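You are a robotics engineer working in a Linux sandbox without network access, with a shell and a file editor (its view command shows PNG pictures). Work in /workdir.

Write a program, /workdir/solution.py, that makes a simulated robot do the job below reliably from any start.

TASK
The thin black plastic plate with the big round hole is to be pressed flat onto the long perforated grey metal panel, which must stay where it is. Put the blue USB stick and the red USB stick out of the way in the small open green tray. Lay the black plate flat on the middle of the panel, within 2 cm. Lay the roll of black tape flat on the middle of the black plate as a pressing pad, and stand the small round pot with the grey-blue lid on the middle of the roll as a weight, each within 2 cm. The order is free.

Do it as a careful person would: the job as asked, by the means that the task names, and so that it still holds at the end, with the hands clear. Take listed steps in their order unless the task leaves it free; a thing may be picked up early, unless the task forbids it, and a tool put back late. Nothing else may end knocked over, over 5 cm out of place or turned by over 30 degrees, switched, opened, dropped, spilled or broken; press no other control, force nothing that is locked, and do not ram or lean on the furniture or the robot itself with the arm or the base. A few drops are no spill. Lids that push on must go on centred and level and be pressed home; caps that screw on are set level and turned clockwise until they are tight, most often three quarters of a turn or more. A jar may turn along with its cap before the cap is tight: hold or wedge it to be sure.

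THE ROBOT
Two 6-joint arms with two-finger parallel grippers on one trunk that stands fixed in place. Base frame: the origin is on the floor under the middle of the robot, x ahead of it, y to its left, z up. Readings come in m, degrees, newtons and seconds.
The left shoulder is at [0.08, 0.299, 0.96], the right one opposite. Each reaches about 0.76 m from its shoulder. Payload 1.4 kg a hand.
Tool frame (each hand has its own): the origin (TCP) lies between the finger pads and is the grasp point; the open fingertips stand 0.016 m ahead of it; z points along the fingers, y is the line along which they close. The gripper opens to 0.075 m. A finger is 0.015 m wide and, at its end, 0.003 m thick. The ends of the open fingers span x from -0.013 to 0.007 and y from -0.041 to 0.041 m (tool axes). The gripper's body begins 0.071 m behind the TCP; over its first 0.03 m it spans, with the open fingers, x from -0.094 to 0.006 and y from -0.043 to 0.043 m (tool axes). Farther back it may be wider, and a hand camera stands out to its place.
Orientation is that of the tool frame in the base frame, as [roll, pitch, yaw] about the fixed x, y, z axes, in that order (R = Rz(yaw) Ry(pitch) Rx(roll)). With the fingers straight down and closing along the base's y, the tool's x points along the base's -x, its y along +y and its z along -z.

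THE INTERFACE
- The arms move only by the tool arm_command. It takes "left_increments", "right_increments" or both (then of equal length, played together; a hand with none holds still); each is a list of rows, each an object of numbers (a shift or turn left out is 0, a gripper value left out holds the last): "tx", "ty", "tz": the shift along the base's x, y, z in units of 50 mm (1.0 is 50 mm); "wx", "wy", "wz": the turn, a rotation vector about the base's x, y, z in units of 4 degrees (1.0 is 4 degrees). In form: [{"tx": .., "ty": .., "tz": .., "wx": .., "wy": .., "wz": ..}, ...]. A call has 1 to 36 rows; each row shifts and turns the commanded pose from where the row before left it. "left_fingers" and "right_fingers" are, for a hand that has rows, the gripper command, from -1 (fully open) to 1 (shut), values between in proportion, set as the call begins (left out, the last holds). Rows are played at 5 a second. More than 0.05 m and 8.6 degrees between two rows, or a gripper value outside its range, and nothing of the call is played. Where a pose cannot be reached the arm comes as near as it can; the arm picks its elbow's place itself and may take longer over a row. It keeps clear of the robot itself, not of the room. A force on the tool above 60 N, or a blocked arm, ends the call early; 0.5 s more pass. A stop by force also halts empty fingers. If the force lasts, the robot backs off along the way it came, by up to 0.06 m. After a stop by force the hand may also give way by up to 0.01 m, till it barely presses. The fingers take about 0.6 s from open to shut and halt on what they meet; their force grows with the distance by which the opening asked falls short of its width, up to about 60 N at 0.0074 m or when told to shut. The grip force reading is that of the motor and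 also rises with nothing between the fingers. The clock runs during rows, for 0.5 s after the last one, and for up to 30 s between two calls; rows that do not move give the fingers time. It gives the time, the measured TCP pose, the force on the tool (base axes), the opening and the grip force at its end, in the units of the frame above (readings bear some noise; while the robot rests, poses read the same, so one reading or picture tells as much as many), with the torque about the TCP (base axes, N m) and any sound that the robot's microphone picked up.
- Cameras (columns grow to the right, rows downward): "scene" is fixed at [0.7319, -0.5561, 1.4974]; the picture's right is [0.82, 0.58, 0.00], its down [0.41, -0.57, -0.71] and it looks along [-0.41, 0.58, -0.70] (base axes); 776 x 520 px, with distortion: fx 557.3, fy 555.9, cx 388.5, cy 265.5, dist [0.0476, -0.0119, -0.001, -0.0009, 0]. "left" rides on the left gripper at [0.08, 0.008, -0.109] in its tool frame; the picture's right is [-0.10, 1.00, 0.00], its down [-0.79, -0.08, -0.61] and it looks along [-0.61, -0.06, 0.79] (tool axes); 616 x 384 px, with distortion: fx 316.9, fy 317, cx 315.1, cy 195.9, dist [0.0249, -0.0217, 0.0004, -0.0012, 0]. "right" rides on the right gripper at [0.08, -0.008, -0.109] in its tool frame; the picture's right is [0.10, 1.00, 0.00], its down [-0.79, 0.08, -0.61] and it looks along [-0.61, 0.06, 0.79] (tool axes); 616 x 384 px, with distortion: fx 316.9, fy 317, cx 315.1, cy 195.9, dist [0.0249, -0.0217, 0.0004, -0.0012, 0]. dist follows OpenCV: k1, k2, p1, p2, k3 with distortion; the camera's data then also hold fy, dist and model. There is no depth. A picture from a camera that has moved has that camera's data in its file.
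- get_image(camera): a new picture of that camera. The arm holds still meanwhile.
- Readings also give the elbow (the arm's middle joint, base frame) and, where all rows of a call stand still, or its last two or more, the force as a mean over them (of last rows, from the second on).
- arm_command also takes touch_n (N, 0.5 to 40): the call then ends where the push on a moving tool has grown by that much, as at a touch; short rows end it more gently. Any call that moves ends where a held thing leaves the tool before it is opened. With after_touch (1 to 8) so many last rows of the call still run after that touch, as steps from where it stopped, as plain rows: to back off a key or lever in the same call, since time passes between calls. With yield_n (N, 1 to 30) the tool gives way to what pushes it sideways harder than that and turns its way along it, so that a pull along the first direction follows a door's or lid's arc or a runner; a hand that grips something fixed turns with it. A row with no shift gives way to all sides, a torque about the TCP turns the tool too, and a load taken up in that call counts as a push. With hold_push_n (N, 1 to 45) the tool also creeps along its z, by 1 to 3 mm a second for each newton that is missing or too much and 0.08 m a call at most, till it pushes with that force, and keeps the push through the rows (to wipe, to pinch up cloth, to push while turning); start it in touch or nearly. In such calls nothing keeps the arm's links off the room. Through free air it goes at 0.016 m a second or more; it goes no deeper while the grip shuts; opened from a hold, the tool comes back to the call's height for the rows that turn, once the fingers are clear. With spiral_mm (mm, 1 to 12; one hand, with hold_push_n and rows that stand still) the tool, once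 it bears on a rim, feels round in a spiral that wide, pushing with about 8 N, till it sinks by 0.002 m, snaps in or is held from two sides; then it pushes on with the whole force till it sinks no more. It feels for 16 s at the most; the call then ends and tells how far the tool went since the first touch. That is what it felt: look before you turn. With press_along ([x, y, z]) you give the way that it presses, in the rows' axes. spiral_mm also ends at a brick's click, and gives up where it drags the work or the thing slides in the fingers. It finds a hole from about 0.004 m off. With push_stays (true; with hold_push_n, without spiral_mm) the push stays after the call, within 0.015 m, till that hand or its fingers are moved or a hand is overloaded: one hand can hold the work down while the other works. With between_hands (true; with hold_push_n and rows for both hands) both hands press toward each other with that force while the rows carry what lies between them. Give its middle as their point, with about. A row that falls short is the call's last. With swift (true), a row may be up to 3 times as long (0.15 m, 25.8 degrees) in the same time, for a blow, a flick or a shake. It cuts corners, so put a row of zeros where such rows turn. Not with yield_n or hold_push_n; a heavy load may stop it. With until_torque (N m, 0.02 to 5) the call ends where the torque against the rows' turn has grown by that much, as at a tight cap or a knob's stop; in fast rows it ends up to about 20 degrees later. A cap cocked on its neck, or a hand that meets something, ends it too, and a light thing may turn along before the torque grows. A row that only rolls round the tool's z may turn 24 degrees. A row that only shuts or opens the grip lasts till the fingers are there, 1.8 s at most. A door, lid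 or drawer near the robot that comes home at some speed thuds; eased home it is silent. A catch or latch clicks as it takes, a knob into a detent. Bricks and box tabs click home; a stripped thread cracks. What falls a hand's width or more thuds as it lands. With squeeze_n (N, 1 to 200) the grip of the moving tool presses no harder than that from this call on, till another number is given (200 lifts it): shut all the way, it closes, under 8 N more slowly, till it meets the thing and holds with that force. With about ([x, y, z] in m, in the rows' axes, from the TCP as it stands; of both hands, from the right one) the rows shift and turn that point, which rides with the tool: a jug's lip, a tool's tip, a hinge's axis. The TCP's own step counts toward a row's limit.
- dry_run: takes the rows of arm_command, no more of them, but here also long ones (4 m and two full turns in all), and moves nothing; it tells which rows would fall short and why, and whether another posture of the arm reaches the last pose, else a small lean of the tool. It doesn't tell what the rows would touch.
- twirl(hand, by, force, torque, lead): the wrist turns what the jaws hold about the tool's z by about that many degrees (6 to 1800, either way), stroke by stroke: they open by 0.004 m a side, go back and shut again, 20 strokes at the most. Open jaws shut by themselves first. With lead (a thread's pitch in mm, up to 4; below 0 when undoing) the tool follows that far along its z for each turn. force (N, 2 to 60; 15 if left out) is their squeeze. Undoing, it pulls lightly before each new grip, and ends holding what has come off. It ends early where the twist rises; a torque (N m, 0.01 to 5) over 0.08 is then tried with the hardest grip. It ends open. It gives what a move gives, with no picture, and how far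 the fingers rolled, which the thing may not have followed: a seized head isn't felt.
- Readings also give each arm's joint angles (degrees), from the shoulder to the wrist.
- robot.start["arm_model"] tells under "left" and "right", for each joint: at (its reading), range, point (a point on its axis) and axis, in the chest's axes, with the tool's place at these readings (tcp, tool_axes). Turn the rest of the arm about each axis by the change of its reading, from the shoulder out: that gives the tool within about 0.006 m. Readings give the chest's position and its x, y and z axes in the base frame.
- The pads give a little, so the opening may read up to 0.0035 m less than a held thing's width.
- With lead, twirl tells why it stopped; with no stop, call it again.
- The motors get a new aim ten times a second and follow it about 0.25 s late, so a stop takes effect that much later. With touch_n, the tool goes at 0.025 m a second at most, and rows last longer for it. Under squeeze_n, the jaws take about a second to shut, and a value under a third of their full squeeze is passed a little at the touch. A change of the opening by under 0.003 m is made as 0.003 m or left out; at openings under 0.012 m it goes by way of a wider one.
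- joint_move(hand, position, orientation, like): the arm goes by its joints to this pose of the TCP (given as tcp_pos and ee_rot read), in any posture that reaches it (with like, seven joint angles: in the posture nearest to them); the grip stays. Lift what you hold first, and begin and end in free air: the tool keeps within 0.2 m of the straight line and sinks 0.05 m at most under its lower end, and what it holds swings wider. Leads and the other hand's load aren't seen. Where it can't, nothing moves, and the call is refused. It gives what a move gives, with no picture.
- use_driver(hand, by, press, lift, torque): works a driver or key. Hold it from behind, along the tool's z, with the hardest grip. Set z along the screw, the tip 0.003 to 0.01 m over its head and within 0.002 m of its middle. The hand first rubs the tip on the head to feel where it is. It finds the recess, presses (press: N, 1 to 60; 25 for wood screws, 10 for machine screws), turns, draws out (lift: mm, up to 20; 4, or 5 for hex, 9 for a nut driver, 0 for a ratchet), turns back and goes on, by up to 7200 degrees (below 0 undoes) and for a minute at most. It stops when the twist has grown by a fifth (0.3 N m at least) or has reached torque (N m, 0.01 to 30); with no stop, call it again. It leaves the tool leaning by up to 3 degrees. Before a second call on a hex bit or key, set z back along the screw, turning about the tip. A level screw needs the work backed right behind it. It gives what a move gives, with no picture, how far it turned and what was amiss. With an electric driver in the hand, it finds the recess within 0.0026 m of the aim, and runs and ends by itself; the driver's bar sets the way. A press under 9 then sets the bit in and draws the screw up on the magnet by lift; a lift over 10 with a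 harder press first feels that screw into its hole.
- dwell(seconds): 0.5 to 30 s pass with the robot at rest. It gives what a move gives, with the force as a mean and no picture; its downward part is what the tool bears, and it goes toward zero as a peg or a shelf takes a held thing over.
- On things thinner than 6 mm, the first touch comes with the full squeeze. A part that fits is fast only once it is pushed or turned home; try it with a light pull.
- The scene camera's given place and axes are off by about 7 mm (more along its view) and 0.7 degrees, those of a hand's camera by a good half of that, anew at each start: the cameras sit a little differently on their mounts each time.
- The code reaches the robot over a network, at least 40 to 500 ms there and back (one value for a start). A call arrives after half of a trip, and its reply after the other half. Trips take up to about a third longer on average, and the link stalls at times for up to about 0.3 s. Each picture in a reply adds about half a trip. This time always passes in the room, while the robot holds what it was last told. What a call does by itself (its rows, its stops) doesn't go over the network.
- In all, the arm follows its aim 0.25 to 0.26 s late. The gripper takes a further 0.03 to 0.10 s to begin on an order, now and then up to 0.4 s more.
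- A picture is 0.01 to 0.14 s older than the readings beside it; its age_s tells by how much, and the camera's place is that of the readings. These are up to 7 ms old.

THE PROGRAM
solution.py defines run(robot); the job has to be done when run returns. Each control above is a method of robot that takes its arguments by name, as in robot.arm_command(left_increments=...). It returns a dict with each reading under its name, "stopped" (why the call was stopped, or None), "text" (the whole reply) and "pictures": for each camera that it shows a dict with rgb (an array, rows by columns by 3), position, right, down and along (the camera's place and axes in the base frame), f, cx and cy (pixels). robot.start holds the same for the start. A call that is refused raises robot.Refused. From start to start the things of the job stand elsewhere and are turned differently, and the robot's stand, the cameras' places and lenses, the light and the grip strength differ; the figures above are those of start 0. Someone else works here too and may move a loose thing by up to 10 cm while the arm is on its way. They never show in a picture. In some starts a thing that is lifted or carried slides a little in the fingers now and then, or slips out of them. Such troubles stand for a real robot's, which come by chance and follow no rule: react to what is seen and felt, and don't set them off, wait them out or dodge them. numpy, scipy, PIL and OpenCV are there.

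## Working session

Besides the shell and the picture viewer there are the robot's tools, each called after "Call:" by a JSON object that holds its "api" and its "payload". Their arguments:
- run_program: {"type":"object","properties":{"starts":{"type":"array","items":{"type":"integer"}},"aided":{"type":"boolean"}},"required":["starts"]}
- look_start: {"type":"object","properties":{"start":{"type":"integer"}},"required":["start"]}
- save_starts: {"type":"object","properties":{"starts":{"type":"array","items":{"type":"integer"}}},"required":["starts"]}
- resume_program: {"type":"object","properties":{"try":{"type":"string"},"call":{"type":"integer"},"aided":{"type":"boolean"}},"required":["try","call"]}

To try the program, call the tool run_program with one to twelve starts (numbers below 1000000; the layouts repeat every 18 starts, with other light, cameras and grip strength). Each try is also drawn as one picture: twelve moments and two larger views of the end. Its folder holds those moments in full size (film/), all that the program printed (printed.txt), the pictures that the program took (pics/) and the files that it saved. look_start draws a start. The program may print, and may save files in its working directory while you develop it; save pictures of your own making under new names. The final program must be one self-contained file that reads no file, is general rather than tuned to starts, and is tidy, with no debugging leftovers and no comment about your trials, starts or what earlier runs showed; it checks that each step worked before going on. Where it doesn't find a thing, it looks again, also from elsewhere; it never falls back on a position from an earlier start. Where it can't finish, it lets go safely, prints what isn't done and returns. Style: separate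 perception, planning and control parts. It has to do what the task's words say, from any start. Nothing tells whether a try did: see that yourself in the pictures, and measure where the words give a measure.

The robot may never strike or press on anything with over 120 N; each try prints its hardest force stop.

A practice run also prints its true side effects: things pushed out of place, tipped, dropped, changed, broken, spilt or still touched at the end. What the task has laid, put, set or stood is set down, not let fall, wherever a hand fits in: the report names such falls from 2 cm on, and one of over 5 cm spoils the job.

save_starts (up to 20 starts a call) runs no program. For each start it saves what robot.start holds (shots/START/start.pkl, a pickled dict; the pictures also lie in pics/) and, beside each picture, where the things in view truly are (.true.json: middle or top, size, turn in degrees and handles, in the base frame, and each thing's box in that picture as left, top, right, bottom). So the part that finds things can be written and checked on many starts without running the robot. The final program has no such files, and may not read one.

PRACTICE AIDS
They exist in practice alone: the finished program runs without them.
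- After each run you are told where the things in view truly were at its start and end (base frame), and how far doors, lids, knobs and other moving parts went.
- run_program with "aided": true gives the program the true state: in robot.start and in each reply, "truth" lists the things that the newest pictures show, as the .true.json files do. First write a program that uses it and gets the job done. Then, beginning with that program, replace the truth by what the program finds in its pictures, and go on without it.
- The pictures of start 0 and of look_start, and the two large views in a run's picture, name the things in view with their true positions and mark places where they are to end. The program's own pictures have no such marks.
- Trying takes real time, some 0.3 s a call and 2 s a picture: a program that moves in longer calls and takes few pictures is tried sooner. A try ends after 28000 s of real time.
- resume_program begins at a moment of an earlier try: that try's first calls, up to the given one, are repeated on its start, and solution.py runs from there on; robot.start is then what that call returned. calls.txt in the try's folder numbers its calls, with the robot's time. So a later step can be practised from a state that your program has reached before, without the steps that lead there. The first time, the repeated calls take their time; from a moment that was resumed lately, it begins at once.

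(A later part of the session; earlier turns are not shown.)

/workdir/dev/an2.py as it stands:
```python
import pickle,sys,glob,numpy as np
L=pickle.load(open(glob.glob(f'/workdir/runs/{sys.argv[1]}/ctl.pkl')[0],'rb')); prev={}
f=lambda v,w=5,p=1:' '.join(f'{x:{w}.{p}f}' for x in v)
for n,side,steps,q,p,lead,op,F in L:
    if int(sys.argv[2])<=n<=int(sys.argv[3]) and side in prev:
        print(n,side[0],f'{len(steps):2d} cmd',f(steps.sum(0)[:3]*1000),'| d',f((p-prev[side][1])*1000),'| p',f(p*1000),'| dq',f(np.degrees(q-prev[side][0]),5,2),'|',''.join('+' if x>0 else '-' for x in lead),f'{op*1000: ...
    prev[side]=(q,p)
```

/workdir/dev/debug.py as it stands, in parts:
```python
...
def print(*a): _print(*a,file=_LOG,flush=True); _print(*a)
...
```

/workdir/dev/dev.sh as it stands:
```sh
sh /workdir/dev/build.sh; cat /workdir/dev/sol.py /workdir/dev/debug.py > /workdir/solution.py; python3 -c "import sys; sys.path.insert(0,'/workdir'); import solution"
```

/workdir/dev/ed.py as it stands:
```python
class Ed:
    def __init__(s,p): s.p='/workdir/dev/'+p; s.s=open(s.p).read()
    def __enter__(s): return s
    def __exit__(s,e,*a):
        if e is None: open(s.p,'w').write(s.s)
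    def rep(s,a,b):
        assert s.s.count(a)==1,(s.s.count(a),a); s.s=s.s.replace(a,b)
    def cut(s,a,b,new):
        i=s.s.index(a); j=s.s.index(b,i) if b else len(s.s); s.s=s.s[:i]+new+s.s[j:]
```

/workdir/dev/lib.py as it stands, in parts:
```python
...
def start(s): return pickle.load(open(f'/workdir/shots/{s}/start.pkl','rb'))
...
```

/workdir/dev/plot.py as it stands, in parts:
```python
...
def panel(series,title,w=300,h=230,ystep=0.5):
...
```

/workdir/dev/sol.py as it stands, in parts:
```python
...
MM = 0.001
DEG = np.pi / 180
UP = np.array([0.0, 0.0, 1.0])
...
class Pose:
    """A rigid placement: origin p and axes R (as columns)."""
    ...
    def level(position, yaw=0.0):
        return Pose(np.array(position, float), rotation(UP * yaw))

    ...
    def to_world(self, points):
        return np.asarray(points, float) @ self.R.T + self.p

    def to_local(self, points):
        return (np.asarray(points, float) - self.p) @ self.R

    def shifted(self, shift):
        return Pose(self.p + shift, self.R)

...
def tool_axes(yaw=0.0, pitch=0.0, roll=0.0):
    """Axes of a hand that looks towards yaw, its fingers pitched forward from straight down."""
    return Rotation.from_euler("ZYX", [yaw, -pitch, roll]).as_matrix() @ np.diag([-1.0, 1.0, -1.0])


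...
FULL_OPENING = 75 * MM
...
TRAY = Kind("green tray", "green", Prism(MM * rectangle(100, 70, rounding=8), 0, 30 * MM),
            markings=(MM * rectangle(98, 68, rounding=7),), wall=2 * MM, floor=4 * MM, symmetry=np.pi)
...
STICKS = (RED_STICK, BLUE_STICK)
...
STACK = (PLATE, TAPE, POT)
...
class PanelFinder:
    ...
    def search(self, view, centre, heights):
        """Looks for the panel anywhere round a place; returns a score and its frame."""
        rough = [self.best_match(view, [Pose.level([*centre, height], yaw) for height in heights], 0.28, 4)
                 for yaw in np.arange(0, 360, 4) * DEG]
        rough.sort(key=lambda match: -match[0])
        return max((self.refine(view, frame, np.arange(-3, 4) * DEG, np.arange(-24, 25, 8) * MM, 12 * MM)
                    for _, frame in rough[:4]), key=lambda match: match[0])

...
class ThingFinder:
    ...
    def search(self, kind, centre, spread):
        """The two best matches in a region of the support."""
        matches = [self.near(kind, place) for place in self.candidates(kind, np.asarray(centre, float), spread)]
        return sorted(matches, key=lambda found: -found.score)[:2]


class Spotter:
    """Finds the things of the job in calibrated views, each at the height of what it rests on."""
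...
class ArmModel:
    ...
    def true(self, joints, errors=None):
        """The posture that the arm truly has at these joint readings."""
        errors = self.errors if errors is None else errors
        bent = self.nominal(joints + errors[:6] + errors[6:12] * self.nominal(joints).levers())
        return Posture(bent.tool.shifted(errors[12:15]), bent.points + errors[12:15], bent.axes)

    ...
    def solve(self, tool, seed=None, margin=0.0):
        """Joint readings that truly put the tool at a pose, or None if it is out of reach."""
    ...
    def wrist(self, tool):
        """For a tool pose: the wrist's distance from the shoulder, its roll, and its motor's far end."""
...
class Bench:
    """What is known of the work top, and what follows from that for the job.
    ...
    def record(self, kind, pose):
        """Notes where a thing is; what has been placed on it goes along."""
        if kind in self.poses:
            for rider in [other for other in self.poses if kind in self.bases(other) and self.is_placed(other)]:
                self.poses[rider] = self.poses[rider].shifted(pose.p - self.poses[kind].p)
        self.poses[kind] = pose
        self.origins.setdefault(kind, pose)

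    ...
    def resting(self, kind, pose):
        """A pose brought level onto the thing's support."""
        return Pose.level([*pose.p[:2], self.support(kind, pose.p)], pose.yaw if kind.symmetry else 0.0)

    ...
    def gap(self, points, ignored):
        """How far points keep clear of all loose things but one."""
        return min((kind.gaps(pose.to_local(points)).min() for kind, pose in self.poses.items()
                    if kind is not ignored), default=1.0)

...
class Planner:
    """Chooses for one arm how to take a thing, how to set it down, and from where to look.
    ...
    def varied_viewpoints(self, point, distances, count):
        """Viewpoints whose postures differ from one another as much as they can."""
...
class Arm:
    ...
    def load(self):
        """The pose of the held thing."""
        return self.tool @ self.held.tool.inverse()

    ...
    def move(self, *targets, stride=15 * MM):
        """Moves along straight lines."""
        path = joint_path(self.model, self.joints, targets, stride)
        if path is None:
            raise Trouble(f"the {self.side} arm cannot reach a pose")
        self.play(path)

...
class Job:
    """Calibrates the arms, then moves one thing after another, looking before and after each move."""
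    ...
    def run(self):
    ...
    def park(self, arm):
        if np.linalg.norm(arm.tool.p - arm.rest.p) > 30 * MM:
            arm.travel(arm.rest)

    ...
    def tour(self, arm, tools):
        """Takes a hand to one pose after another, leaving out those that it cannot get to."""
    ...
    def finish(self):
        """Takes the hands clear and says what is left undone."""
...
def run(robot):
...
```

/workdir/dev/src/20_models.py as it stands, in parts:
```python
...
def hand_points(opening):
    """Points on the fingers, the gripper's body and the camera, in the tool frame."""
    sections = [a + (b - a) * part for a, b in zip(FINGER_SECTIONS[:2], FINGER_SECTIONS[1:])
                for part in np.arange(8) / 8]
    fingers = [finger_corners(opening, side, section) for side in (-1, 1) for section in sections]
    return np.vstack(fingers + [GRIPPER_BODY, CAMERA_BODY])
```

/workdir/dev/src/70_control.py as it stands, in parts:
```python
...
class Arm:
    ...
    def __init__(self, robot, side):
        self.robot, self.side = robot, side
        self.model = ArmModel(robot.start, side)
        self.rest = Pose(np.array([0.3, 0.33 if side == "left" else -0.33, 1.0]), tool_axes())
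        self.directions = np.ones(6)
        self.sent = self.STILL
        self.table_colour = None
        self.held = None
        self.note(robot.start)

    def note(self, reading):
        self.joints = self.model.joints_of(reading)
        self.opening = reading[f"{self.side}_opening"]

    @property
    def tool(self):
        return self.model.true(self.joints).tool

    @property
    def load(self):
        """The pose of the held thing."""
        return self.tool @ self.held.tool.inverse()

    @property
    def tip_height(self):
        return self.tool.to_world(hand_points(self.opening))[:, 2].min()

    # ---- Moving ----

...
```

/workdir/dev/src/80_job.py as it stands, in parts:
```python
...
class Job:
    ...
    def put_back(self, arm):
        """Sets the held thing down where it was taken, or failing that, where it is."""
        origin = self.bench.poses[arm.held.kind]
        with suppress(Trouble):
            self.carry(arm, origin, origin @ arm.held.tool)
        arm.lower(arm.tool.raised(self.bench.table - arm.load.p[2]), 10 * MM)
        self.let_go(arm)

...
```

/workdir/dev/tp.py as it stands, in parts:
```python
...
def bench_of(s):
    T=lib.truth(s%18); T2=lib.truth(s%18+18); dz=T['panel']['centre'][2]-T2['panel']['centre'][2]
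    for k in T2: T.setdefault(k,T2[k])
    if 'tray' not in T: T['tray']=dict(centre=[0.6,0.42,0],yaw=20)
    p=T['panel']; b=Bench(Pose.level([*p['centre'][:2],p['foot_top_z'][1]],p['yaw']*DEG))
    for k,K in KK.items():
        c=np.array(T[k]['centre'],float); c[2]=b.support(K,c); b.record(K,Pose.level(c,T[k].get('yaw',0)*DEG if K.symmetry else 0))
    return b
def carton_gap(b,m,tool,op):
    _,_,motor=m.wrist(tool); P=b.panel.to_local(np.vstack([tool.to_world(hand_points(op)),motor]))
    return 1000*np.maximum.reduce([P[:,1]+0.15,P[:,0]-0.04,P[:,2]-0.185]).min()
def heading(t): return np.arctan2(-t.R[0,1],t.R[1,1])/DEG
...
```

```bash
cd /workdir/dev; head -12 ../runs/019_start44/log.txt | cut -c1-220; python an2.py 019_start44 1 28 | cut -c1-170; python - <<'E'
import pickle,numpy as np
np.set_printoptions(precision=1,suppress=True)
for c in pickle.load(open('../runs/019_start44/ctl.pkl','rb')): print(c[0],c[1],np.degrees(c[3]))
E
cat src/50_calib.py; grep -h RESULT ../runs/019_*/log.txt
```

```text
[  0     0s] panel (495.5,78.1,696.0 93)
[  0     0s] true panel (502.0,81.0,715.0 93)
[ 13    40s] calibrated left 6 misfit [1.2 1.5 0.7 0.9 1.2 1.3] tips [-0.3 -0.1  0.3  0. ] off [-0.6  0.6 -1.  -2.5 -1.   1.2] [-19.4  -2.  -14.7  -4.4  -5.2  -0.2] [193.  156.5 139. ]
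[ 26    76s] calibrated right 6 misfit [0.8 0.7 1.1 0.8 0.7 0.9] tips [-0.  -0.1  0.   0.1] off [ 1.2 -0.7 -1.2 -2.9  1.7  0.8] [-18.9 -11.1 -21.4   3.5   2.5   3.9] [172.5 158.  133.5]
[ 27    76s]     search green tray (639.0,479.6,694.0 155) col 0.93 edge 0.99 vis 1.00 
[ 27    76s]     search black plate (452.1,417.9,694.0 93) col 0.93 edge 1.26 vis 1.00 err [-3.5  0.8] yaw 0 tilt 0
[ 27    76s]     search tape roll (470.1,-173.8,694.0 0) col 0.93 edge 0.92 vis 1.00 err [ 2.5 -1.9] yaw 0 tilt 0
[ 27    76s]     search pot (521.3,-293.1,694.0 0) col 0.79 edge 0.93 vis 1.00 err [ 2.8 -2.2] yaw 0 tilt 0
[ 27    76s]     search red USB stick (464.7,227.3,696.0 89) col 0.68 edge 0.81 vis 1.00 err [-0.9 -0.7] yaw 4 tilt 0
[ 27    76s]     search red USB stick (687.0,5.6,694.0 -173) col 0.48 edge 0.47 vis 1.00 err [ 129.5 -186.5] yaw 94 tilt 12
[ 27    76s]     search blue USB stick (557.4,192.6,696.0 93) col 0.79 edge 0.90 vis 1.00 err [-0.1  0.5] yaw 0 tilt 12
[ 27    76s]     search blue USB stick (464.3,513.3,694.0 168) col 0.15 edge 0.65 vis 1.00 err [ -1.3 285.2] yaw 75 tilt 0
4 l 18 cmd  -6.4 -119.9 -17.2 | d  -5.8 -136.9 -24.9 | p 401.8 -21.7 883.1 | dq 17.29 23.35 -34.70 26.37 24.30 84.22 | ++-+++ 75 [-4.5, 6.0, -1.0]
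6 l 32 cmd  99.1 184.9 -42.4 | d  97.0 192.9 -43.9 | p 498.7 171.2 839.2 | dq -32.74 -1.52 12.40 -12.48 -47.77 -171.46 | -+-+-- 75 [-6.5, -0.2, 0.0]
8 l 31 cmd -92.2 -126.4  -4.6 | d -95.6 -129.4  -2.3 | p 403.1  41.8 836.9 | dq 25.61 -20.16 36.59 -34.12 44.57 157.93 | ++-+++ 75 [-2.1, 2.7, -0.2]
10 l 24 cmd -28.4 121.5  39.6 | d -27.0 120.8  37.4 | p 376.1 162.6 874.3 | dq -12.79 -21.52 20.78 -7.68 -22.32 -106.93 | --++-- 75 [3.0, -2.1, -0.1]
12 l 12 cmd  78.7   8.3 -44.3 | d  75.5  13.0 -43.2 | p 451.6 175.6 831.1 | dq -10.70 19.38 -16.36  6.39 -18.54 -43.08 | -+-+-- 75 [-3.6, 0.8, -0.4]
14 l 24 cmd -154.1 152.8 176.0 | d -150.1 153.8 169.6 | p 301.5 329.4 1000.6 | dq -19.84 -18.03 -17.70 54.86 20.64 70.35 | -+-+++ 75 [0.3, -1.4, -0.1]
15 r 17 cmd 117.1 356.6 -96.9 | d 117.6 353.7 -95.7 | p 417.3  23.0 906.3 | dq 48.13 47.21 -48.26 -11.27 -0.30  7.20 | ++-++- 75 [-1.5, -3.9, -0.3]
17 r 18 cmd -51.2  68.1 -22.6 | d -62.3  75.3 -29.6 | p 355.0  98.3 876.7 | dq 11.73 -7.86 19.46 -13.58 20.59 74.84 | ++++++ 75 [-1.0, -1.9, 0.7]
19 r 24 cmd  37.4 -129.3   5.9 | d  43.1 -129.1  -0.9 | p 398.2 -30.9 875.7 | dq -14.03 -17.60 29.51 -21.72 -22.83 -108.01 | --++-- 75 [3.0, 3.6, -0.7]
21 r 13 cmd  55.3  38.8  28.2 | d  51.2  35.9  33.2 | p 449.4   5.0 909.0 | dq  3.31 27.07 -52.96 41.17  6.72 -35.63 | ++-++- 75 [-6.2, -6.5, -2.0]
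23 r 25 cmd -84.2  10.3 -24.2 | d -81.7  10.9 -29.9 | p 367.7  15.9 879.1 | dq -1.45 -24.82 48.89 -38.47 -4.20 99.97 | +-+-++ 75 [2.4, 1.3, -0.8]
25 r 11 cmd  78.6 -24.8 -48.1 | d  79.0 -25.8 -45.0 | p 446.7  -9.8 834.1 | dq -11.16 20.04 -23.33  9.84 -19.91 -41.73 | -+-+-- 75 [-5.5, -2.7, -0.4]
1 right [-6.2  2.8 95.9 80.5 89.9 -6.2]
2 left [27.8 25.7 87.4 53.2 89.9  1.3]
4 left [ 45.1  49.   52.7  79.6 114.2  85.6]
6 left [ 12.4  47.5  65.1  67.1  66.4 -85.9]
8 left [ 38.   27.4 101.7  33.  111.   72. ]
10 left [ 25.2   5.8 122.5  25.3  88.7 -34.9]
12 left [ 14.5  25.2 106.1  31.7  70.1 -78. ]
14 left [-5.4  7.2 88.4 86.6 90.8 -7.6]
15 right [41.9 50.  47.7 69.2 89.6  1. ]
17 right [ 53.6  42.1  67.1  55.6 110.2  75.8]
19 right [ 39.6  24.5  96.7  33.9  87.4 -32.2]
21 right [ 42.9  51.6  43.7  75.1  94.1 -67.8]
23 right [41.5 26.8 92.6 36.6 89.9 32.1]
25 right [30.3 46.8 69.3 46.5 70.  -9.6]

# ======================================================================================
# Calibration: where the hand truly is, given what the motors read
# ======================================================================================

MOVING_JOINTS = [0, 1, 3, 4, 5, 6]


def read_pose(reading, side):
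    axes = Rotation.from_euler("xyz", reading[f"{side}_ee_rot"], degrees=True).as_matrix()
    return Pose(np.array(reading[f"{side}_tcp_pos"], float), axes)


def read_joints(reading, side):
    return np.radians(reading[f"{side}_joint angles"])[MOVING_JOINTS]


@dataclass(frozen=True, eq=False)
class Posture:
    """The tool's pose with a point on each joint's axis and the axes' directions."""
    tool: Pose
    points: np.ndarray
    axes: np.ndarray

    def jacobian(self, point):
        return np.vstack([np.cross(self.axes, point - self.points).T, self.axes.T])

    def levers(self):
        """The lever arm of the hand's weight about each joint."""
        arm = self.points[5] - self.points
        return arm[:, 0] * self.axes[:, 1] - arm[:, 1] * self.axes[:, 0]


class ArmModel:
    """Kinematics of one arm, with errors that are fitted to sightings of the panel.

    The errors are: joint offsets (6), sag of the joints under the hand's weight (6), a shift of
    the whole arm (3), and the camera's shift and turn on its mount (6).
    """
    USUAL = np.r_[np.zeros(6), 0, 0.015, 0.04, 0.06, 0, 0, np.zeros(9)]
    SPREAD = np.r_[[3 * DEG] * 6, [0.02] * 6, [15 * MM] * 3, [4.5 * MM] * 3, [0.5 * DEG] * 3]
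    BACKLASH = 0.15 * DEG
    STRAIGHT_ELBOW = 20 * DEG

    def __init__(self, start, side):
        model = start["arm_model"][side]
        chest = Pose(np.array(start["chest position"]), nearest_rotation(np.array(start["chest axes"]).T))
        self.side = side
        self.home = np.radians(model["at"])[MOVING_JOINTS]
        self.limits = np.radians(model["range"])[MOVING_JOINTS]
        self.limits[2, 0] = max(self.limits[2, 0], self.STRAIGHT_ELBOW)
        self.points = chest.to_world(np.array(model["point"])[MOVING_JOINTS])
        axes = np.array(model["axis"])[MOVING_JOINTS] @ chest.R.T
        self.axes = axes / np.linalg.norm(axes, axis=1, keepdims=True)
        self.tool = chest @ Pose(np.array(model["tcp"]), nearest_rotation(np.array(model["tool_axes"]).T))
        self.lens_view = View.of(start["pictures"][side])
        self.given_mount = read_pose(start, side).inverse() @ self.lens_view.pose
        self.errors = self.USUAL.copy()
        self.sightings = []
        self.fingertips = None

    def nominal(self, joints):
        """The posture that the robot reads at these joint angles."""
        R, t, points, axes = np.eye(3), np.zeros(3), [], []
        for point, axis, angle in zip(self.points, self.axes, joints - self.home):
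            points.append(R @ point + t)
            axes.append(R @ axis)
            R = R @ rotation(axis * angle)
            t = points[-1] - R @ point
        return Posture(Pose(t, R) @ self.tool, np.array(points), np.array(axes))

    def true(self, joints, errors=None):
        """The posture that the arm truly has at these joint readings."""
        errors = self.errors if errors is None else errors
        bent = self.nominal(joints + errors[:6] + errors[6:12] * self.nominal(joints).levers())
        return Posture(bent.tool.shifted(errors[12:15]), bent.points + errors[12:15], bent.axes)

    def mount(self, errors=None):
        """The camera's pose in the tool frame."""
        return self.given_mount.stepped((self.errors if errors is None else errors)[15:])

    def expected_fingertips(self, errors=None):
        return self.lens_view.seen_from(self.mount(errors)).project(finger_apexes(FULL_OPENING))

    def joints_of(self, reading):
        """The joint readings, sharpened with the finer reading of the tool's position."""
        joints = read_joints(reading, self.side)
        posture = self.nominal(joints)
        weights = np.repeat([1.0, 0.1], 3)
        jacobian = posture.jacobian(posture.tool.p) * weights[:, None]
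        step = posture.tool.step_to(read_pose(reading, self.side)) * weights
        return joints + np.linalg.solve(jacobian.T @ jacobian + 0.01 * np.eye(6), jacobian.T @ step)

    def solve(self, tool, seed=None, margin=0.0):
        """Joint readings that truly put the tool at a pose, or None if it is out of reach."""
        joints = self.home if seed is None else seed
        weights = np.repeat([1.0, 0.2], 3)
        previous = np.inf
        for _ in range(30):
            posture = self.true(joints)
            miss = posture.tool.step_to(tool) * weights
            size = np.linalg.norm(miss)
            if size < 0.1 * MM:
                return joints
            if abs(previous - size) < 0.01 * size:
                return None
            jacobian = posture.jacobian(posture.tool.p) * weights[:, None]
            step = np.linalg.solve(jacobian.T @ jacobian + 1e-5 * np.eye(6), jacobian.T @ miss)
            joints = np.clip(joints + step * min(1.0, 0.5 / np.abs(step).max()),
                             self.limits[:, 0] + margin, self.limits[:, 1] - margin)
            previous = size
        return None

    def wrist(self, tool):
        """For a tool pose: the wrist's distance from the shoulder, its roll, and its motor's far end."""
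        base = self.points[0] + self.errors[12:15]
        centre = tool.to_world(WRIST)
        outward = (centre - base) * [1, 1, 0]
        outward /= np.linalg.norm(outward)
        across = np.array([-outward[1], outward[0], 0.0])
        link = tool.R[:, 2] - across * (across @ tool.R[:, 2])
        link /= np.linalg.norm(link)
        axis = UP * (link @ outward) - outward * link[2]
        shoulder = base + outward * np.linalg.norm((self.points[1] - self.points[0])[:2])
        shoulder[2] += self.points[1, 2] - self.points[0, 2]
        motor = centre + WRIST_MOTOR_REACH * axis + WRIST_MOTOR_RADIUS * np.array([link, across, -across])
        roll = np.arccos(np.clip(-axis @ tool.R[:, 0], -1, 1))
        return np.linalg.norm(centre - WRIST_LINK * link - shoulder), roll, motor

    def add_sighting(self, joints, sighting):
        slack = self.nominal(joints).jacobian(sighting.camera.p) * self.BACKLASH
        weight = np.linalg.inv(np.linalg.cholesky(sighting.covariance + slack @ slack.T))
        self.sightings.append((joints, sighting.camera, weight))

    def misfits(self, errors):
        """How far each sighting is from the model, in standard deviations."""
        mount = self.mount(errors)
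        return [weight @ camera.step_to(self.true(joints, errors).tool @ mount)
                for joints, camera, weight in self.sightings]

    def fit(self):
        """Fits the errors to the sightings and to the fingertips' places in the picture."""
        def residuals(scaled):
            errors = self.USUAL + scaled * self.SPREAD
            parts = [scaled, *self.misfits(errors)]
            if self.fingertips is not None:
                parts.append((self.expected_fingertips(errors) - self.fingertips).ravel() / 0.6)
            return np.concatenate(parts)

        start = (self.errors - self.USUAL) / self.SPREAD
        self.errors = self.USUAL + least_squares(residuals, start, loss="soft_l1", f_scale=2.5).x * self.SPREAD

[198   345s] RESULT black plate [ 7. -3.  3.] mark 6 | tape roll [ 2.  2. 11.] | pot [-1.  1. 23.] | sticks [16.2 -1.9 -7. ] [-18.3   3.7  -7. ] panel moved 1
[210   351s] RESULT black plate [ 2. -4.  3.] mark 6 | tape roll [-1.  2. 12.] | pot [-1.  0. 22.] | sticks [ 8.4 -5.5 -3. ] [-22.5  -2.4  -6. ] panel moved 0
[ 27    76s] RESULT black plate [-40. 339.   1.] mark 351 | tape roll [  12. -589.    8.] | pot [  51. -119.    3.] | sticks [-48.5 293.4  -8. ] [ 49.9 301.4  -8. ] panel moved 0
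[197   361s] RESULT black plate [11. -1.  3.] mark 10 | tape roll [-3.  1. 12.] | pot [ 1. -1. 22.] | sticks [10.6 13.  -6. ] [-16.7   1.4  -6. ] panel moved 1
[228   409s] RESULT black plate [ 0. -5.  3.] mark 8 | tape roll [-2.  0. 12.] | pot [ 5.  4. 22.] | sticks [13.6 -6.8 -6. ] [-20.   -0.7  -6. ] panel moved 0
[196   340s] RESULT black plate [ 2. -2.  3.] mark 8 | tape roll [ 0.  2. 11.] | pot [ 6.  3. 23.] | sticks [-10.4   5.3  -7. ] [19.1 -0.3 -7. ] panel moved 1
[205   405s] RESULT black plate [ 3. -4.  3.] mark 6 | tape roll [ 0.  0. 11.] | pot [ 7.  4. 23.] | sticks [ -2.4 -11.9  -7. ] [12.5 10.2 -7. ] panel moved 1
[210   355s] RESULT black plate [ 6. -4.  3.] mark 5 | tape roll [-2. -1. 12.] | pot [ 1.  3. 22.] | sticks [-7.2 -9.6 -6. ] [24.4 -0.9 -6. ] panel moved 0
[206   359s] RESULT black plate [ 8. -1.  3.] mark 8 | tape roll [ 1.  0. 12.] | pot [ 2.  2. 22.] | sticks [13.4 -4.9 -6. ] [-21.2  -0.   -6. ] panel moved 2
[205   406s] RESULT black plate [6. 2. 3.] mark 11 | tape roll [ 7.  1. 11.] | pot [ 2.  1. 23.] | sticks [14.6  5.7 -7. ] [-16.3  -0.1  -7. ] panel moved 0
[195   352s] RESULT black plate [ 2. -4.  3.] mark 7 | tape roll [ 6.  3. 12.] | pot [ 5.  4. 22.] | sticks [-12.5  -6.7  -6. ] [18.1 -1.5 -6. ] panel moved 0
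[197   343s] RESULT black plate [ 0. -3.  3.] mark 8 | tape roll [-2. -2. 11.] | pot [ 2.  2. 23.] | sticks [-6.   0.8 -7. ] [33.8  1.2 -7. ] panel moved 3
```

```bash
cd /workdir/dev; python - <<'E'
from ed import Ed
with Ed('src/70_control.py') as e:
    e.rep('''        self.rest = Pose(np.array([0.3, 0.33 if side == "left" else -0.33, 1.0]), tool_axes())
''','''        self.rest_joints = self.model.solve(Pose(np.array([0.3, 0.33 if side == "left" else -0.33, 1.0]), tool_axes()))
''')
    e.rep('''    @property
    def load(self):''','''    @property
    def rest(self):
        """The hand's pose out of the way of the work and of the other arm."""
        return self.model.true(self.rest_joints).tool

    @property
    def load(self):''')
with Ed('src/80_job.py') as e:
    e.rep('''        origin = self.bench.poses[arm.held.kind]
        with suppress''','''        origin = self.bench.poses[arm.held.kind]
        self.bench.snags.append(origin @ arm.held.tool)
        with suppress''')
E
sh dev.sh; cat tp.py; grep -h calibrated ../runs/01[4-9]_*/log.txt | python -c "
import sys,re,numpy as np
np.set_printoptions(precision=1,suppress=True)
R=np.array([(lambda m:(m[2]+' '+m[3]).split())(re.findall(r'\[([^\]]*)\]',l)[1:]) for l in sys.stdin if 'tips [' in l],float); print(len(R),R.mean(0),R.std(0),np.abs(R).max(0))"; grep -h "tips False" ../runs/01[4-9]_*/log.txt | wc -l
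for f in ../runs/01[4-9]_*/log.txt; do grep -h "\] panel (\|true panel" $f | sed 's/.*(//; s/)//; s/,/ /g' | tr '\n' ' '; echo; done | awk 'NF==8{printf "%.0f,%.0f,%.0f  ",$1-$5,$2-$6,$3-$7}'
```

```text
from sol import *
import lib,time,sys
np.set_printoptions(precision=0,suppress=True,linewidth=190)
KK=dict(red=RED_STICK,blue=BLUE_STICK,tray=TRAY,plate=PLATE,tape=TAPE,pot=POT)
def bench_of(s):
    T=lib.truth(s%18); T2=lib.truth(s%18+18); dz=T['panel']['centre'][2]-T2['panel']['centre'][2]
    for k in T2: T.setdefault(k,T2[k])
    if 'tray' not in T: T['tray']=dict(centre=[0.6,0.42,0],yaw=20)
    p=T['panel']; b=Bench(Pose.level([*p['centre'][:2],p['foot_top_z'][1]],p['yaw']*DEG))
    for k,K in KK.items():
        c=np.array(T[k]['centre'],float); c[2]=b.support(K,c); b.record(K,Pose.level(c,T[k].get('yaw',0)*DEG if K.symmetry else 0))
    return b
def carton_gap(b,m,tool,op):
    _,_,motor=m.wrist(tool); P=b.panel.to_local(np.vstack([tool.to_world(hand_points(op)),motor]))
    return 1000*np.maximum.reduce([P[:,1]+0.15,P[:,0]-0.04,P[:,2]-0.185]).min()
def heading(t): return np.arctan2(-t.R[0,1],t.R[1,1])/DEG
if __name__=='__main__':
  for s in range(int(sys.argv[1]),18,2):
    st=lib.start(s); M={h:ArmModel(st,h) for h in ('left','right')}; b=bench_of(s); out=[]
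    nv=[len(Planner(b,m).viewpoints(b.panel.p,(0.36,0.3,0.24))) for m in M.values()]
    while b.unplaced():
        K=b.first_to_move(b.unplaced()[0]); t0=time.time(); m=M['right' if K in (TAPE,POT) else 'left']; pl=Planner(b,m); g,c=pl.grasp(K)
        if g is None: out.append(f'{K.name} FAILED'); b.poses[K]=b.goals(K)[-1][1]; continue
        c2,goal,tool=pl.release(g,b.goals(K)); pick=b.poses[K]@g.tool
        h=b.carry_height(K,b.poses[K],goal); ok=joint_path(m,m.solve(pick),[pick.raised(h-b.poses[K].p[2]),tool.raised(h-goal.p[2]),tool],0.025) is not None
        out.append(f"{K.name[:5]} c{c-c2:.1f}+{c2:.1f} y{heading(pick):.0f}>{heading(tool):.0f} w{g.hold.width*1000:.0f} p{g.pitch/DEG:.0f}>{np.arcsin(-tool.R[2,0])/DEG:.0f} r{g.roll/DEG:.0f}>{np.arcsin(tool.R[2,1])/DEG:.0f} s{m.wrist(pick)[0]:.2f}>{m.wrist(tool)[0]:.2f} cg{min(carton_gap(b,m,pick,0.04),carton_gap(b,m,tool,0.04)):.0f}"+(f" gap{1000*b.gap(tool.to_world(hand_points(0.0255)),K):.0f}/{1000*b.gap(goal.to_world(K.corners),K):.0f}" if K in STICKS else '')+('' if ok else ' NOPATH')+f' {time.time()-t0:.0f}s')
        b.poses[K]=goal
    print(s,nv,' | '.join(out[:int(sys.argv[2])]),flush=True)
100 [ 0.2 -0.3 -0.5  0.2  0.9 -0.1  0.  -2.8  0.7 -0.6 -0.7  0.8] [ 0.6  0.5  0.4  2.2  1.5  2.  12.1  6.9 10.2  3.4  2.8  3.8] [ 2.2  1.7  1.7  4.8  5.3  5.3 40.2 18.4 24.9  8.8  8.  10.6]
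0
-12,0,-1  -13,-0,0  -14,8,6  -10,-2,0  8,3,6  -2,-8,-5  3,6,1  -1,7,-19  1,8,9  -4,-2,13  10,-2,7  -16,1,3  -0,11,-16  6,-9,-12  1,-2,-1  -3,-8,-5  -11,-6,-10  -4,-4,-9  -3,-6,-16  1,-5,5  -1,-1,14  4,-2,8  0,-8,-10  17,2,3  -0,11,-16  6,-9,-12  1,-2,-1  -3,-8,-5  -11,-6,-10  -4,-4,-9  -3,-6,-16  1,-5,5  -1,-1,14  4,-2,8  0,-8,-10  17,2,3  2,5,9  0,-8,-10  -11,-6,21  2,-6,17  -6,-3,-19  -9,-6,7  9,-9,3  18,-20,24  -8,-3,4  -6,-2,-1  1,-8,-5  0,-3,6  -5,8,7  4,4,6  
```

```bash
cd /workdir/dev; cat > mock.py <<'E'
"""Kinematic stand-in for the robot: checks the job's logic and reach, not the perception."""
import sol,lib,sys,time,traceback
from sol import *
from tp import bench_of,carton_gap
class R:
    Refused=RuntimeError
    def __init__(s,st): s.start=st
class V:
    def without(s,*a): return s
def one(seed):
    rng=np.random.default_rng(seed); s=seed%18; st=lib.start(s); T=bench_of(s); out=[]; sol.print=lambda *a: out.append(' '.join(a))
    shift=rng.normal(0,[9,6,10])*MM; panel=T.panel.shifted(shift); true={k:p.shifted(shift) for k,p in T.poses.items()}
    job=Job(R(st)); TB=Bench(panel); TB.poses=true; victim=[*STICKS,*STACK][rng.integers(5)]; state=dict(moved=None,cg=1e3)
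    def calibrate(arm):
        e=arm.model.USUAL.copy(); e[:6]+=rng.normal([.2,-.3,-.5,.2,.9,0],[.6,.5,.4,2.2,1.5,2])*DEG; e[12:15]=shift+rng.normal(0,[7,3,3])*MM; arm.model.errors=e
        n=len(list(job.tour(arm,Planner(job.bench,arm.model).varied_viewpoints(panel.p,(0.36,0.3,0.24),2))))
        if n<2: out.append('few viewpoints')
        return []
    def spot(v,k): job.bench.record(k,true[k].shifted(np.r_[rng.normal(0,1.5,2),0]*MM)); return True
    def survey(v):
        for k in (TRAY,*STACK,*STICKS): spot(None,k)
    job.find_panel=lambda:([job.park(a) for a in job.arms],panel)[1]; job.calibrate=calibrate; job.survey=survey; job.spot=spot; job.check_panel=lambda v:None; job.scene_view=lambda:V()
    Spotter.slide=lambda *a:0.0
    cg=job.choose_grasp
    def choose(k):
        r=cg(k); state['k']=k
        if k is victim and state['moved'] is None:
            for _ in range(100):
                a=rng.uniform(0,2*np.pi); d=rng.uniform(0.04,0.1); p=true[k].shifted([d*np.cos(a),d*np.sin(a),0]); p=TB.resting(k,Pose.level(p.p,p.yaw+rng.uniform(-30,30)*DEG))
                L=panel.to_local(p.to_world(k.corners))
                if TB.gap(p.to_world(k.corners)*[1,1,0],k)>0.01 and not ((L[:,1]<-0.13)&(L[:,0]<0.25)).any() and L[:,1].max()<0.15:
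                    state['moved']=(p.p-true[k].p)[:2]*1000; true[k]=p; break
        return r
    job.choose_grasp=choose
    for arm in job.arms:
        def play(path,arm=arm):
            for q in path[::2]+path[-1:]:
                if job.bench: state['cg']=min(state['cg'],carton_gap(job.bench,arm.model,arm.model.true(q).tool,arm.opening))
            if path: arm.joints=path[-1]
        def lower(t,depth=0,arm=arm): arm.move(t); return depth>0
        def send(steps,fingers=None,arm=arm,**k):
            arm.opening=(1-fingers)/2*FULL_OPENING
        arm.play,arm.lower,arm.send,arm.view,arm.holds=play,lower,send,lambda:V(),lambda w:True
        arm.grip=lambda q:None
    lg=job.let_go
    def let_go(arm):
        k=arm.held.kind; true[k]=TB.resting(k,arm.load.shifted(np.r_[rng.normal(0,2.5,2),0]*MM)); lg(arm)
    job.let_go=let_go
    t=time.time()
    try:
        try: job.run()
        except Trouble as e: out.append(f'GIVE UP {e}')
        job.finish()
    except Exception: out.append(traceback.format_exc())
    out=[o for o in out if 'is in its place' not in o]; c=Counter(out)
    print(seed,s,victim.name,state['moved'] is not None and state['moved'].round(),f"carton {state['cg']:.0f} {time.time()-t:.0f}s",' | '.join(f'{n}x {o}' if n>1 else o for o,n in c.items()),flush=True)
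if __name__=='__main__':
    for seed in eval(sys.argv[1]): one(seed)
E
export OMP_NUM_THREADS=1 OPENBLAS_NUM_THREADS=1; (timeout 560 python mock.py "range(0,200,2)" > /tmp/m0.txt 2>&1 &  timeout 560 python mock.py "range(1,200,2)" > /tmp/m1.txt 2>&1; wait); cat /tmp/m0.txt /tmp/m1.txt | wc -l;  cat /tmp/m0.txt /tmp/m1.txt | grep -v "s The job is done" | cut -c1-330 | head -40; cat /tmp/m0.txt /tmp/m1.txt | grep -o "carton [-0-9]*" | awk '{print $2}' | sort -n | head -10 | tr '\n' ' '
```

```text
200
32 14 blue USB stick [-40. -38.] carton 17 3s The tape roll is not yet in its place. | The job is done.
102 12 blue USB stick [-88. -36.] carton 11 3s The tape roll is not yet in its place. | The job is done.
126 0 red USB stick [ 26. -74.] carton 23 4s The tape roll is not yet in its place. | The job is done.
128 2 red USB stick [ 41. -31.] carton 16 3s The tape roll is not yet in its place. | The job is done.
130 4 black plate [ 4. 51.] carton 20 3s The tape roll is not yet in its place. | The job is done.
152 8 red USB stick [-12.  64.] carton 20 4s The tape roll is not yet in its place. | The job is done.
43 7 blue USB stick [-88. -22.] carton 25 3s The tape roll is not yet in its place. | The job is done.
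55 1 tape roll [-51.  -6.] carton 36 3s The tape roll is not yet in its place. | The job is done.
63 9 black plate [-57. -11.] carton 36 3s The tape roll is not yet in its place. | The job is done.
77 5 pot [ 53. -81.] carton 38 3s The black plate is not yet in its place. | The job is done.
141 15 black plate [ 35. -50.] carton 8 3s The tape roll is not yet in its place. | The job is done.
199 1 black plate [-76.  27.] carton 37 3s The tape roll is not yet in its place. | The job is done.
-11 -2 -2 -0 2 6 7 7 8 8 
```

```bash
cd /workdir/dev; export OMP_NUM_THREADS=1 OPENBLAS_NUM_THREADS=1; (timeout 560 python mock.py "range(200,600,2)" >> /tmp/m0.txt 2>&1 &  timeout 560 python mock.py "range(201,600,2)" >> /tmp/m1.txt 2>&1; wait); cat /tmp/m0.txt /tmp/m1.txt | wc -l;  cat /tmp/m0.txt /tmp/m1.txt | grep  "fail\|Not in\|GIVE\|Trace\|few" | cut -c1-330 | head -40; cat /tmp/m0.txt /tmp/m1.txt | grep  "carton \(-[0-9]*\|[0-4]\) " | cut -c1-150; grep -h -B1 -A6 "no longer\|not where" ../runs/01[3-9]*/log.txt | grep "GRASP" | cut -c1-120 | head -0
```

```text
590
214 16 black plate [56. 43.] carton 32 3s A step failed: the red USB stick is no longer under the hand. | The job is done.
50 14 blue USB stick [ 42. -29.] carton -0 3s The job is done.
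136 10 blue USB stick [ 20. -79.] carton -2 3s The job is done.
194 14 blue USB stick [ 51. -42.] carton -11 3s The job is done.
252 0 red USB stick [82. 32.] carton 2 3s The job is done.
284 14 blue USB stick [ 38. -21.] carton -18 3s The job is done.
288 0 pot [ -7. -93.] carton -3 3s The job is done.
354 12 pot [-12. -94.] carton 1 3s The job is done.
518 14 blue USB stick [ 21. -64.] carton -2 3s The job is done.
558 0 blue USB stick [ 46. -77.] carton -12 3s The job is done.
29 11 tape roll [44. -7.] carton -2 3s The job is done.
109 1 blue USB stick [ 42. -24.] carton 2 3s The job is done.
371 11 pot [ 30. -35.] carton -2 3s The job is done.
407 11 black plate [15. 47.] carton 3 3s The job is done.
417 3 blue USB stick [30. 34.] carton -4 4s The job is done.
425 11 tape roll [-53. -14.] carton 2 3s The job is done.
497 11 tape roll [-15. -51.] carton -1 3s The job is done.
509 5 tape roll [ 35. -45.] carton 3 3s The job is done.
515 11 pot [50. -5.] carton 2 3s The pot is not yet in its place. | The job is done.
```

```bash
cd /workdir/dev; python - <<'E'
import glob,re,numpy as np
for f in sorted(glob.glob('../runs/01[0-9]*/log.txt')):
    last=None
    for l in open(f):
        m=re.search(r'GRASP (.*) (left|right) .*\((\S+),(\S+),(\S+) (\S+)\)',l)
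        if m:
            p=np.array([float(m[i]) for i in (3,4,6)])
            if last and last[0]==m[1] and np.linalg.norm((p-last[1])[:2])>15: print(f[8:20],m[1],last[1],(p-last[1]).round(),round(np.linalg.norm((p-last[1])[:2])))
            last=(m[1],p)
        if ' grip ' in l: last=None
E
```

```text
012_start1/l blue USB stick [502.4  95.8  85. ] [ 75. -60.  -3.] 96
012_start5/l red USB stick [ 530.3  323.1 -155. ] [-16.  -1.   8.] 16
013_start11/ black plate [317.1 398.1  93. ] [21. 61.  4.] 64
013_start8/l tape roll [524.5 -62.3   0. ] [-16. -31.   0.] 35
013_start9/l black plate [468.6 282.4  87. ] [-43.  48.  -1.] 64
014_start16/ blue USB stick [490.4 169.2  96. ] [ 72.  -6. -12.] 72
014_start27/ pot [ 511.4 -305.5    0. ] [ -6. -18.   0.] 19
014_start28/ blue USB stick [490.8 196.9  98. ] [ 43. -24.  -8.] 50
017_start37/ black plate [425.8 161.1  85. ] [-4. 24.  0.] 25
017_start41/ blue USB stick [527.8 172.1  90. ] [ 57. -35. -16.] 67
019_start43/ blue USB stick [566.8 188.   93. ] [ 79.  17. -13.] 81
019_start46/ black plate [351.6 387.4  96. ] [ 30. -54.  -2.] 61
019_start51/ black plate [351.4 348.8  93. ] [ 24. -45.   0.] 51
```

```bash
cd /workdir/dev; python - <<'E'
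from ed import Ed
with Ed('mock.py') as e:
    e.rep('''                if job.bench: state['cg']=min(state['cg'],carton_gap(job.bench,arm.model,arm.model.true(q).tool,arm.opening))''',
'''                if job.bench:
                    t=arm.model.true(q).tool; g=carton_gap(job.bench,arm.model,t,arm.opening)
                    if g<state['cg']:
                        state['cg']=g
                        if g<10:
                            P=job.bench.panel.to_local(np.vstack([t.to_world(hand_points(arm.opening)),arm.model.wrist(t)[2]])); i=np.maximum.reduce([P[:,1]+0.15,P[:,0]-0.04,P[:,2]-0.185]).argmin()
                            state['where']=f"{arm.side} {state.get('k') and state['k'].name} {'>'.join(f.name for f in traceback.extract_stack()[3:-1])} end={q is path[-1]} pt{i-len(P)} {(P[i]*1000).round()} tcp {(job.bench.panel.to_local(t.p)*1000).round()} head {heading(t):.0f} pitch {np.arcsin(-t.R[2,0])/DEG:.0f}"''')
    e.rep("from tp import bench_of,carton_gap","from tp import bench_of,carton_gap,heading")
    e.rep("c.items()),flush=True)","c.items()),state.get('where',''),flush=True)")
E
python mock.py "[50,136,194,284,288,354,518,558,29,371,407,417,509]" | cut -c1-250; grep -n "def hand_points" -B22 -A12 src/20_models.py | cut -c1-160
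```

```text
50 14 blue USB stick [ 42. -29.] carton -0 3s The job is done. left blue USB stick work_on>pick_up>lower>move end=True pt-21 [  31. -150.  143.] tcp [  81. -110.   34.] head -93 pitch 30
136 10 blue USB stick [ 20. -79.] carton -2 3s The job is done. left blue USB stick work_on>pick_up>lower_fingers>lower>move end=True pt-2 [ -46. -152.  175.] tcp [ 20. -75.  16.] head 70 pitch 30
194 14 blue USB stick [ 51. -42.] carton -11 3s The job is done. left blue USB stick work_on>put_down>look_at_base>carry>move end=False pt-21 [  11. -161.  157.] tcp [  76. -117.   58.] head -90 pitch 20
284 14 blue USB stick [ 38. -21.] carton -18 3s The job is done. left blue USB stick work_on>pick_up>lower_fingers>lower>move end=True pt-3 [   1. -168.  149.] tcp [ 77. -96.  16.] head 70 pitch 30
288 0 pot [ -7. -93.] carton -3 3s The job is done. left blue USB stick work_on>pick_up>lower_fingers>lower>move end=True pt-1 [  29. -153.  180.] tcp [102. -71.  18.] head 90 pitch 20
354 12 pot [-12. -94.] carton 1 3s The job is done. left blue USB stick work_on>pick_up>lower_fingers>lower>move end=True pt-1 [  41. -149.  183.] tcp [100. -67.  18.] head 84 pitch 15
518 14 blue USB stick [ 21. -64.] carton -2 3s The job is done. left blue USB stick work_on>put_down>look_at_base>carry>move end=False pt-21 [  29. -152.  162.] tcp [ 72. -96.  58.] head -75 pitch 25
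558 0 blue USB stick [ 46. -77.] carton -12 3s The job is done. left blue USB stick work_on>pick_up>lower>move end=True pt-21 [  13. -162.  146.] tcp [  36. -109.   34.] head -74 pitch 35
29 11 tape roll [44. -7.] carton -2 3s The job is done. left blue USB stick work_on>pick_up>lower>move end=True pt-3 [  38. -152.  159.] tcp [ 96. -67.  36.] head 94 pitch 25
371 11 pot [ 30. -35.] carton -2 3s The job is done. left blue USB stick work_on>pick_up>lower_fingers>lower>move end=True pt-3 [  38. -152.  141.] tcp [ 97. -67.  18.] head 94 pitch 25
407 11 black plate [15. 47.] carton 3 3s The job is done. left blue USB stick work_on>pick_up>lower_fingers>lower>move end=True pt-1 [  25. -147.  180.] tcp [ 99. -66.  18.] head 94 pitch 20
417 3 blue USB stick [30. 34.] carton -4 4s The job is done. left blue USB stick work_on>pick_up>lower_fingers>lower>move end=True pt-1 [  30. -158.  181.] tcp [134. -93.  16.] head 71 pitch 30
509 5 tape roll [ 35. -45.] carton 3 3s The job is done. left blue USB stick work_on>pick_up>lower_fingers>lower>move end=True pt-1 [  43. -149.  183.] tcp [101. -67.  18.] head 89 pitch 15
24-    (-0.1, -34.9, 15.2, 9.8), (20.9, -35.2, 15.2, 9.8),
25-    (-18.6, -19.8, 9.6, 16.4), (-18.4, 2.6, 9.6, 17.5))]
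26-PANEL_MARKS = np.vstack([[hole.mean(0) for hole in PANEL_HOLES], PANEL_OUTLINE[[0, 16, 26, 28, 30]]])
27-
28-FULL_OPENING = 75 * MM
29-# Cross-sections of a finger from its tip back: z, x from, x to (tool axes), thickness.
30-FINGER_SECTIONS = MM * np.array([(15.5, -6, 5.5, 2.5), (-16, -30, 6, 7), (-52, -53, 6, 23.5),
31-                                 (-70, -66, 6, 23.5)])
32-FINGER_APEX = MM * np.array([5.8, 1.0, 14.8])
33-PAD_MIDLINE = MM * np.array([(0.0, 0.0, 15.5), (-12.0, 0.0, -16.0)])
34-GRIPPER_BODY = MM * np.array(list(product((-94, 6), (-45, 45), (-71, -101))))
35-CAMERA_BODY = MM * np.array(list(product((65, 95), (-25, 0, 25), (-100, -130))))
36-WRIST = MM * np.array([-44.0, 0.0, -166.0])
37-WRIST_LINK, WRIST_MOTOR_REACH, WRIST_MOTOR_RADIUS = 74 * MM, 95 * MM, 33 * MM
38-
39-
40-def finger_corners(opening, side, section):
41-    z, x_from, x_to, thickness = section
42-    return np.array([(x, side * (opening / 2 + t), z) for x in (x_from, x_to) for t in (0, thickness)])
43-
44-
45-@lru_cache(maxsize=None)
46:def hand_points(opening):
47-    """Points on the fingers, the gripper's body and the camera, in the tool frame."""
48-    sections = [a + (b - a) * part for a, b in zip(FINGER_SECTIONS[:2], FINGER_SECTIONS[1:])
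49-                for part in np.arange(8) / 8]
50-    fingers = [finger_corners(opening, side, section) for side in (-1, 1) for section in sections]
51-    return np.vstack(fingers + [GRIPPER_BODY, CAMERA_BODY])
```

```bash
cd /workdir/dev; grep -h "GRASP" ../runs/01[0-9]*/log.txt | sed 's/.*GRASP //; s/ yaw.* roll/ roll/; s/ (.*//' | sort | uniq -c; grep "GRASP.*\(roll -\?10\|w 58\)" ../runs/01[0-9]*/log.txt | cut -c9-150
```

```text
     66 black plate left roll 0 w 20
      1 blue USB stick left roll -10 w 18
     66 blue USB stick left roll 0 w 18
      1 blue USB stick left roll 0 w 58
      2 blue USB stick left roll 10 w 18
      6 pot left roll 0 w 45
     56 pot right roll 0 w 45
     70 red USB stick left roll 0 w 18
      4 tape roll left roll 0 w 62
     52 tape roll right roll 0 w 62
012_start1/log.txt:[ 72   163s] GRASP blue USB stick left yaw 262 pitch 35 roll 10 w 18 (577.0,35.3,718.0 82)
014_start16/log.txt:[ 78   174s] GRASP blue USB stick left yaw 264 pitch 20 roll 10 w 18 (562.0,163.2,726.0 84)
017_start41/log.txt:[ 75   155s] GRASP blue USB stick left yaw 74 pitch 15 roll -10 w 18 (584.6,137.1,726.0 74)
019_start43/log.txt:[ 72   145s] GRASP blue USB stick left yaw -10 pitch 35 roll 0 w 58 (646.1,204.8,734.0 80)
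```

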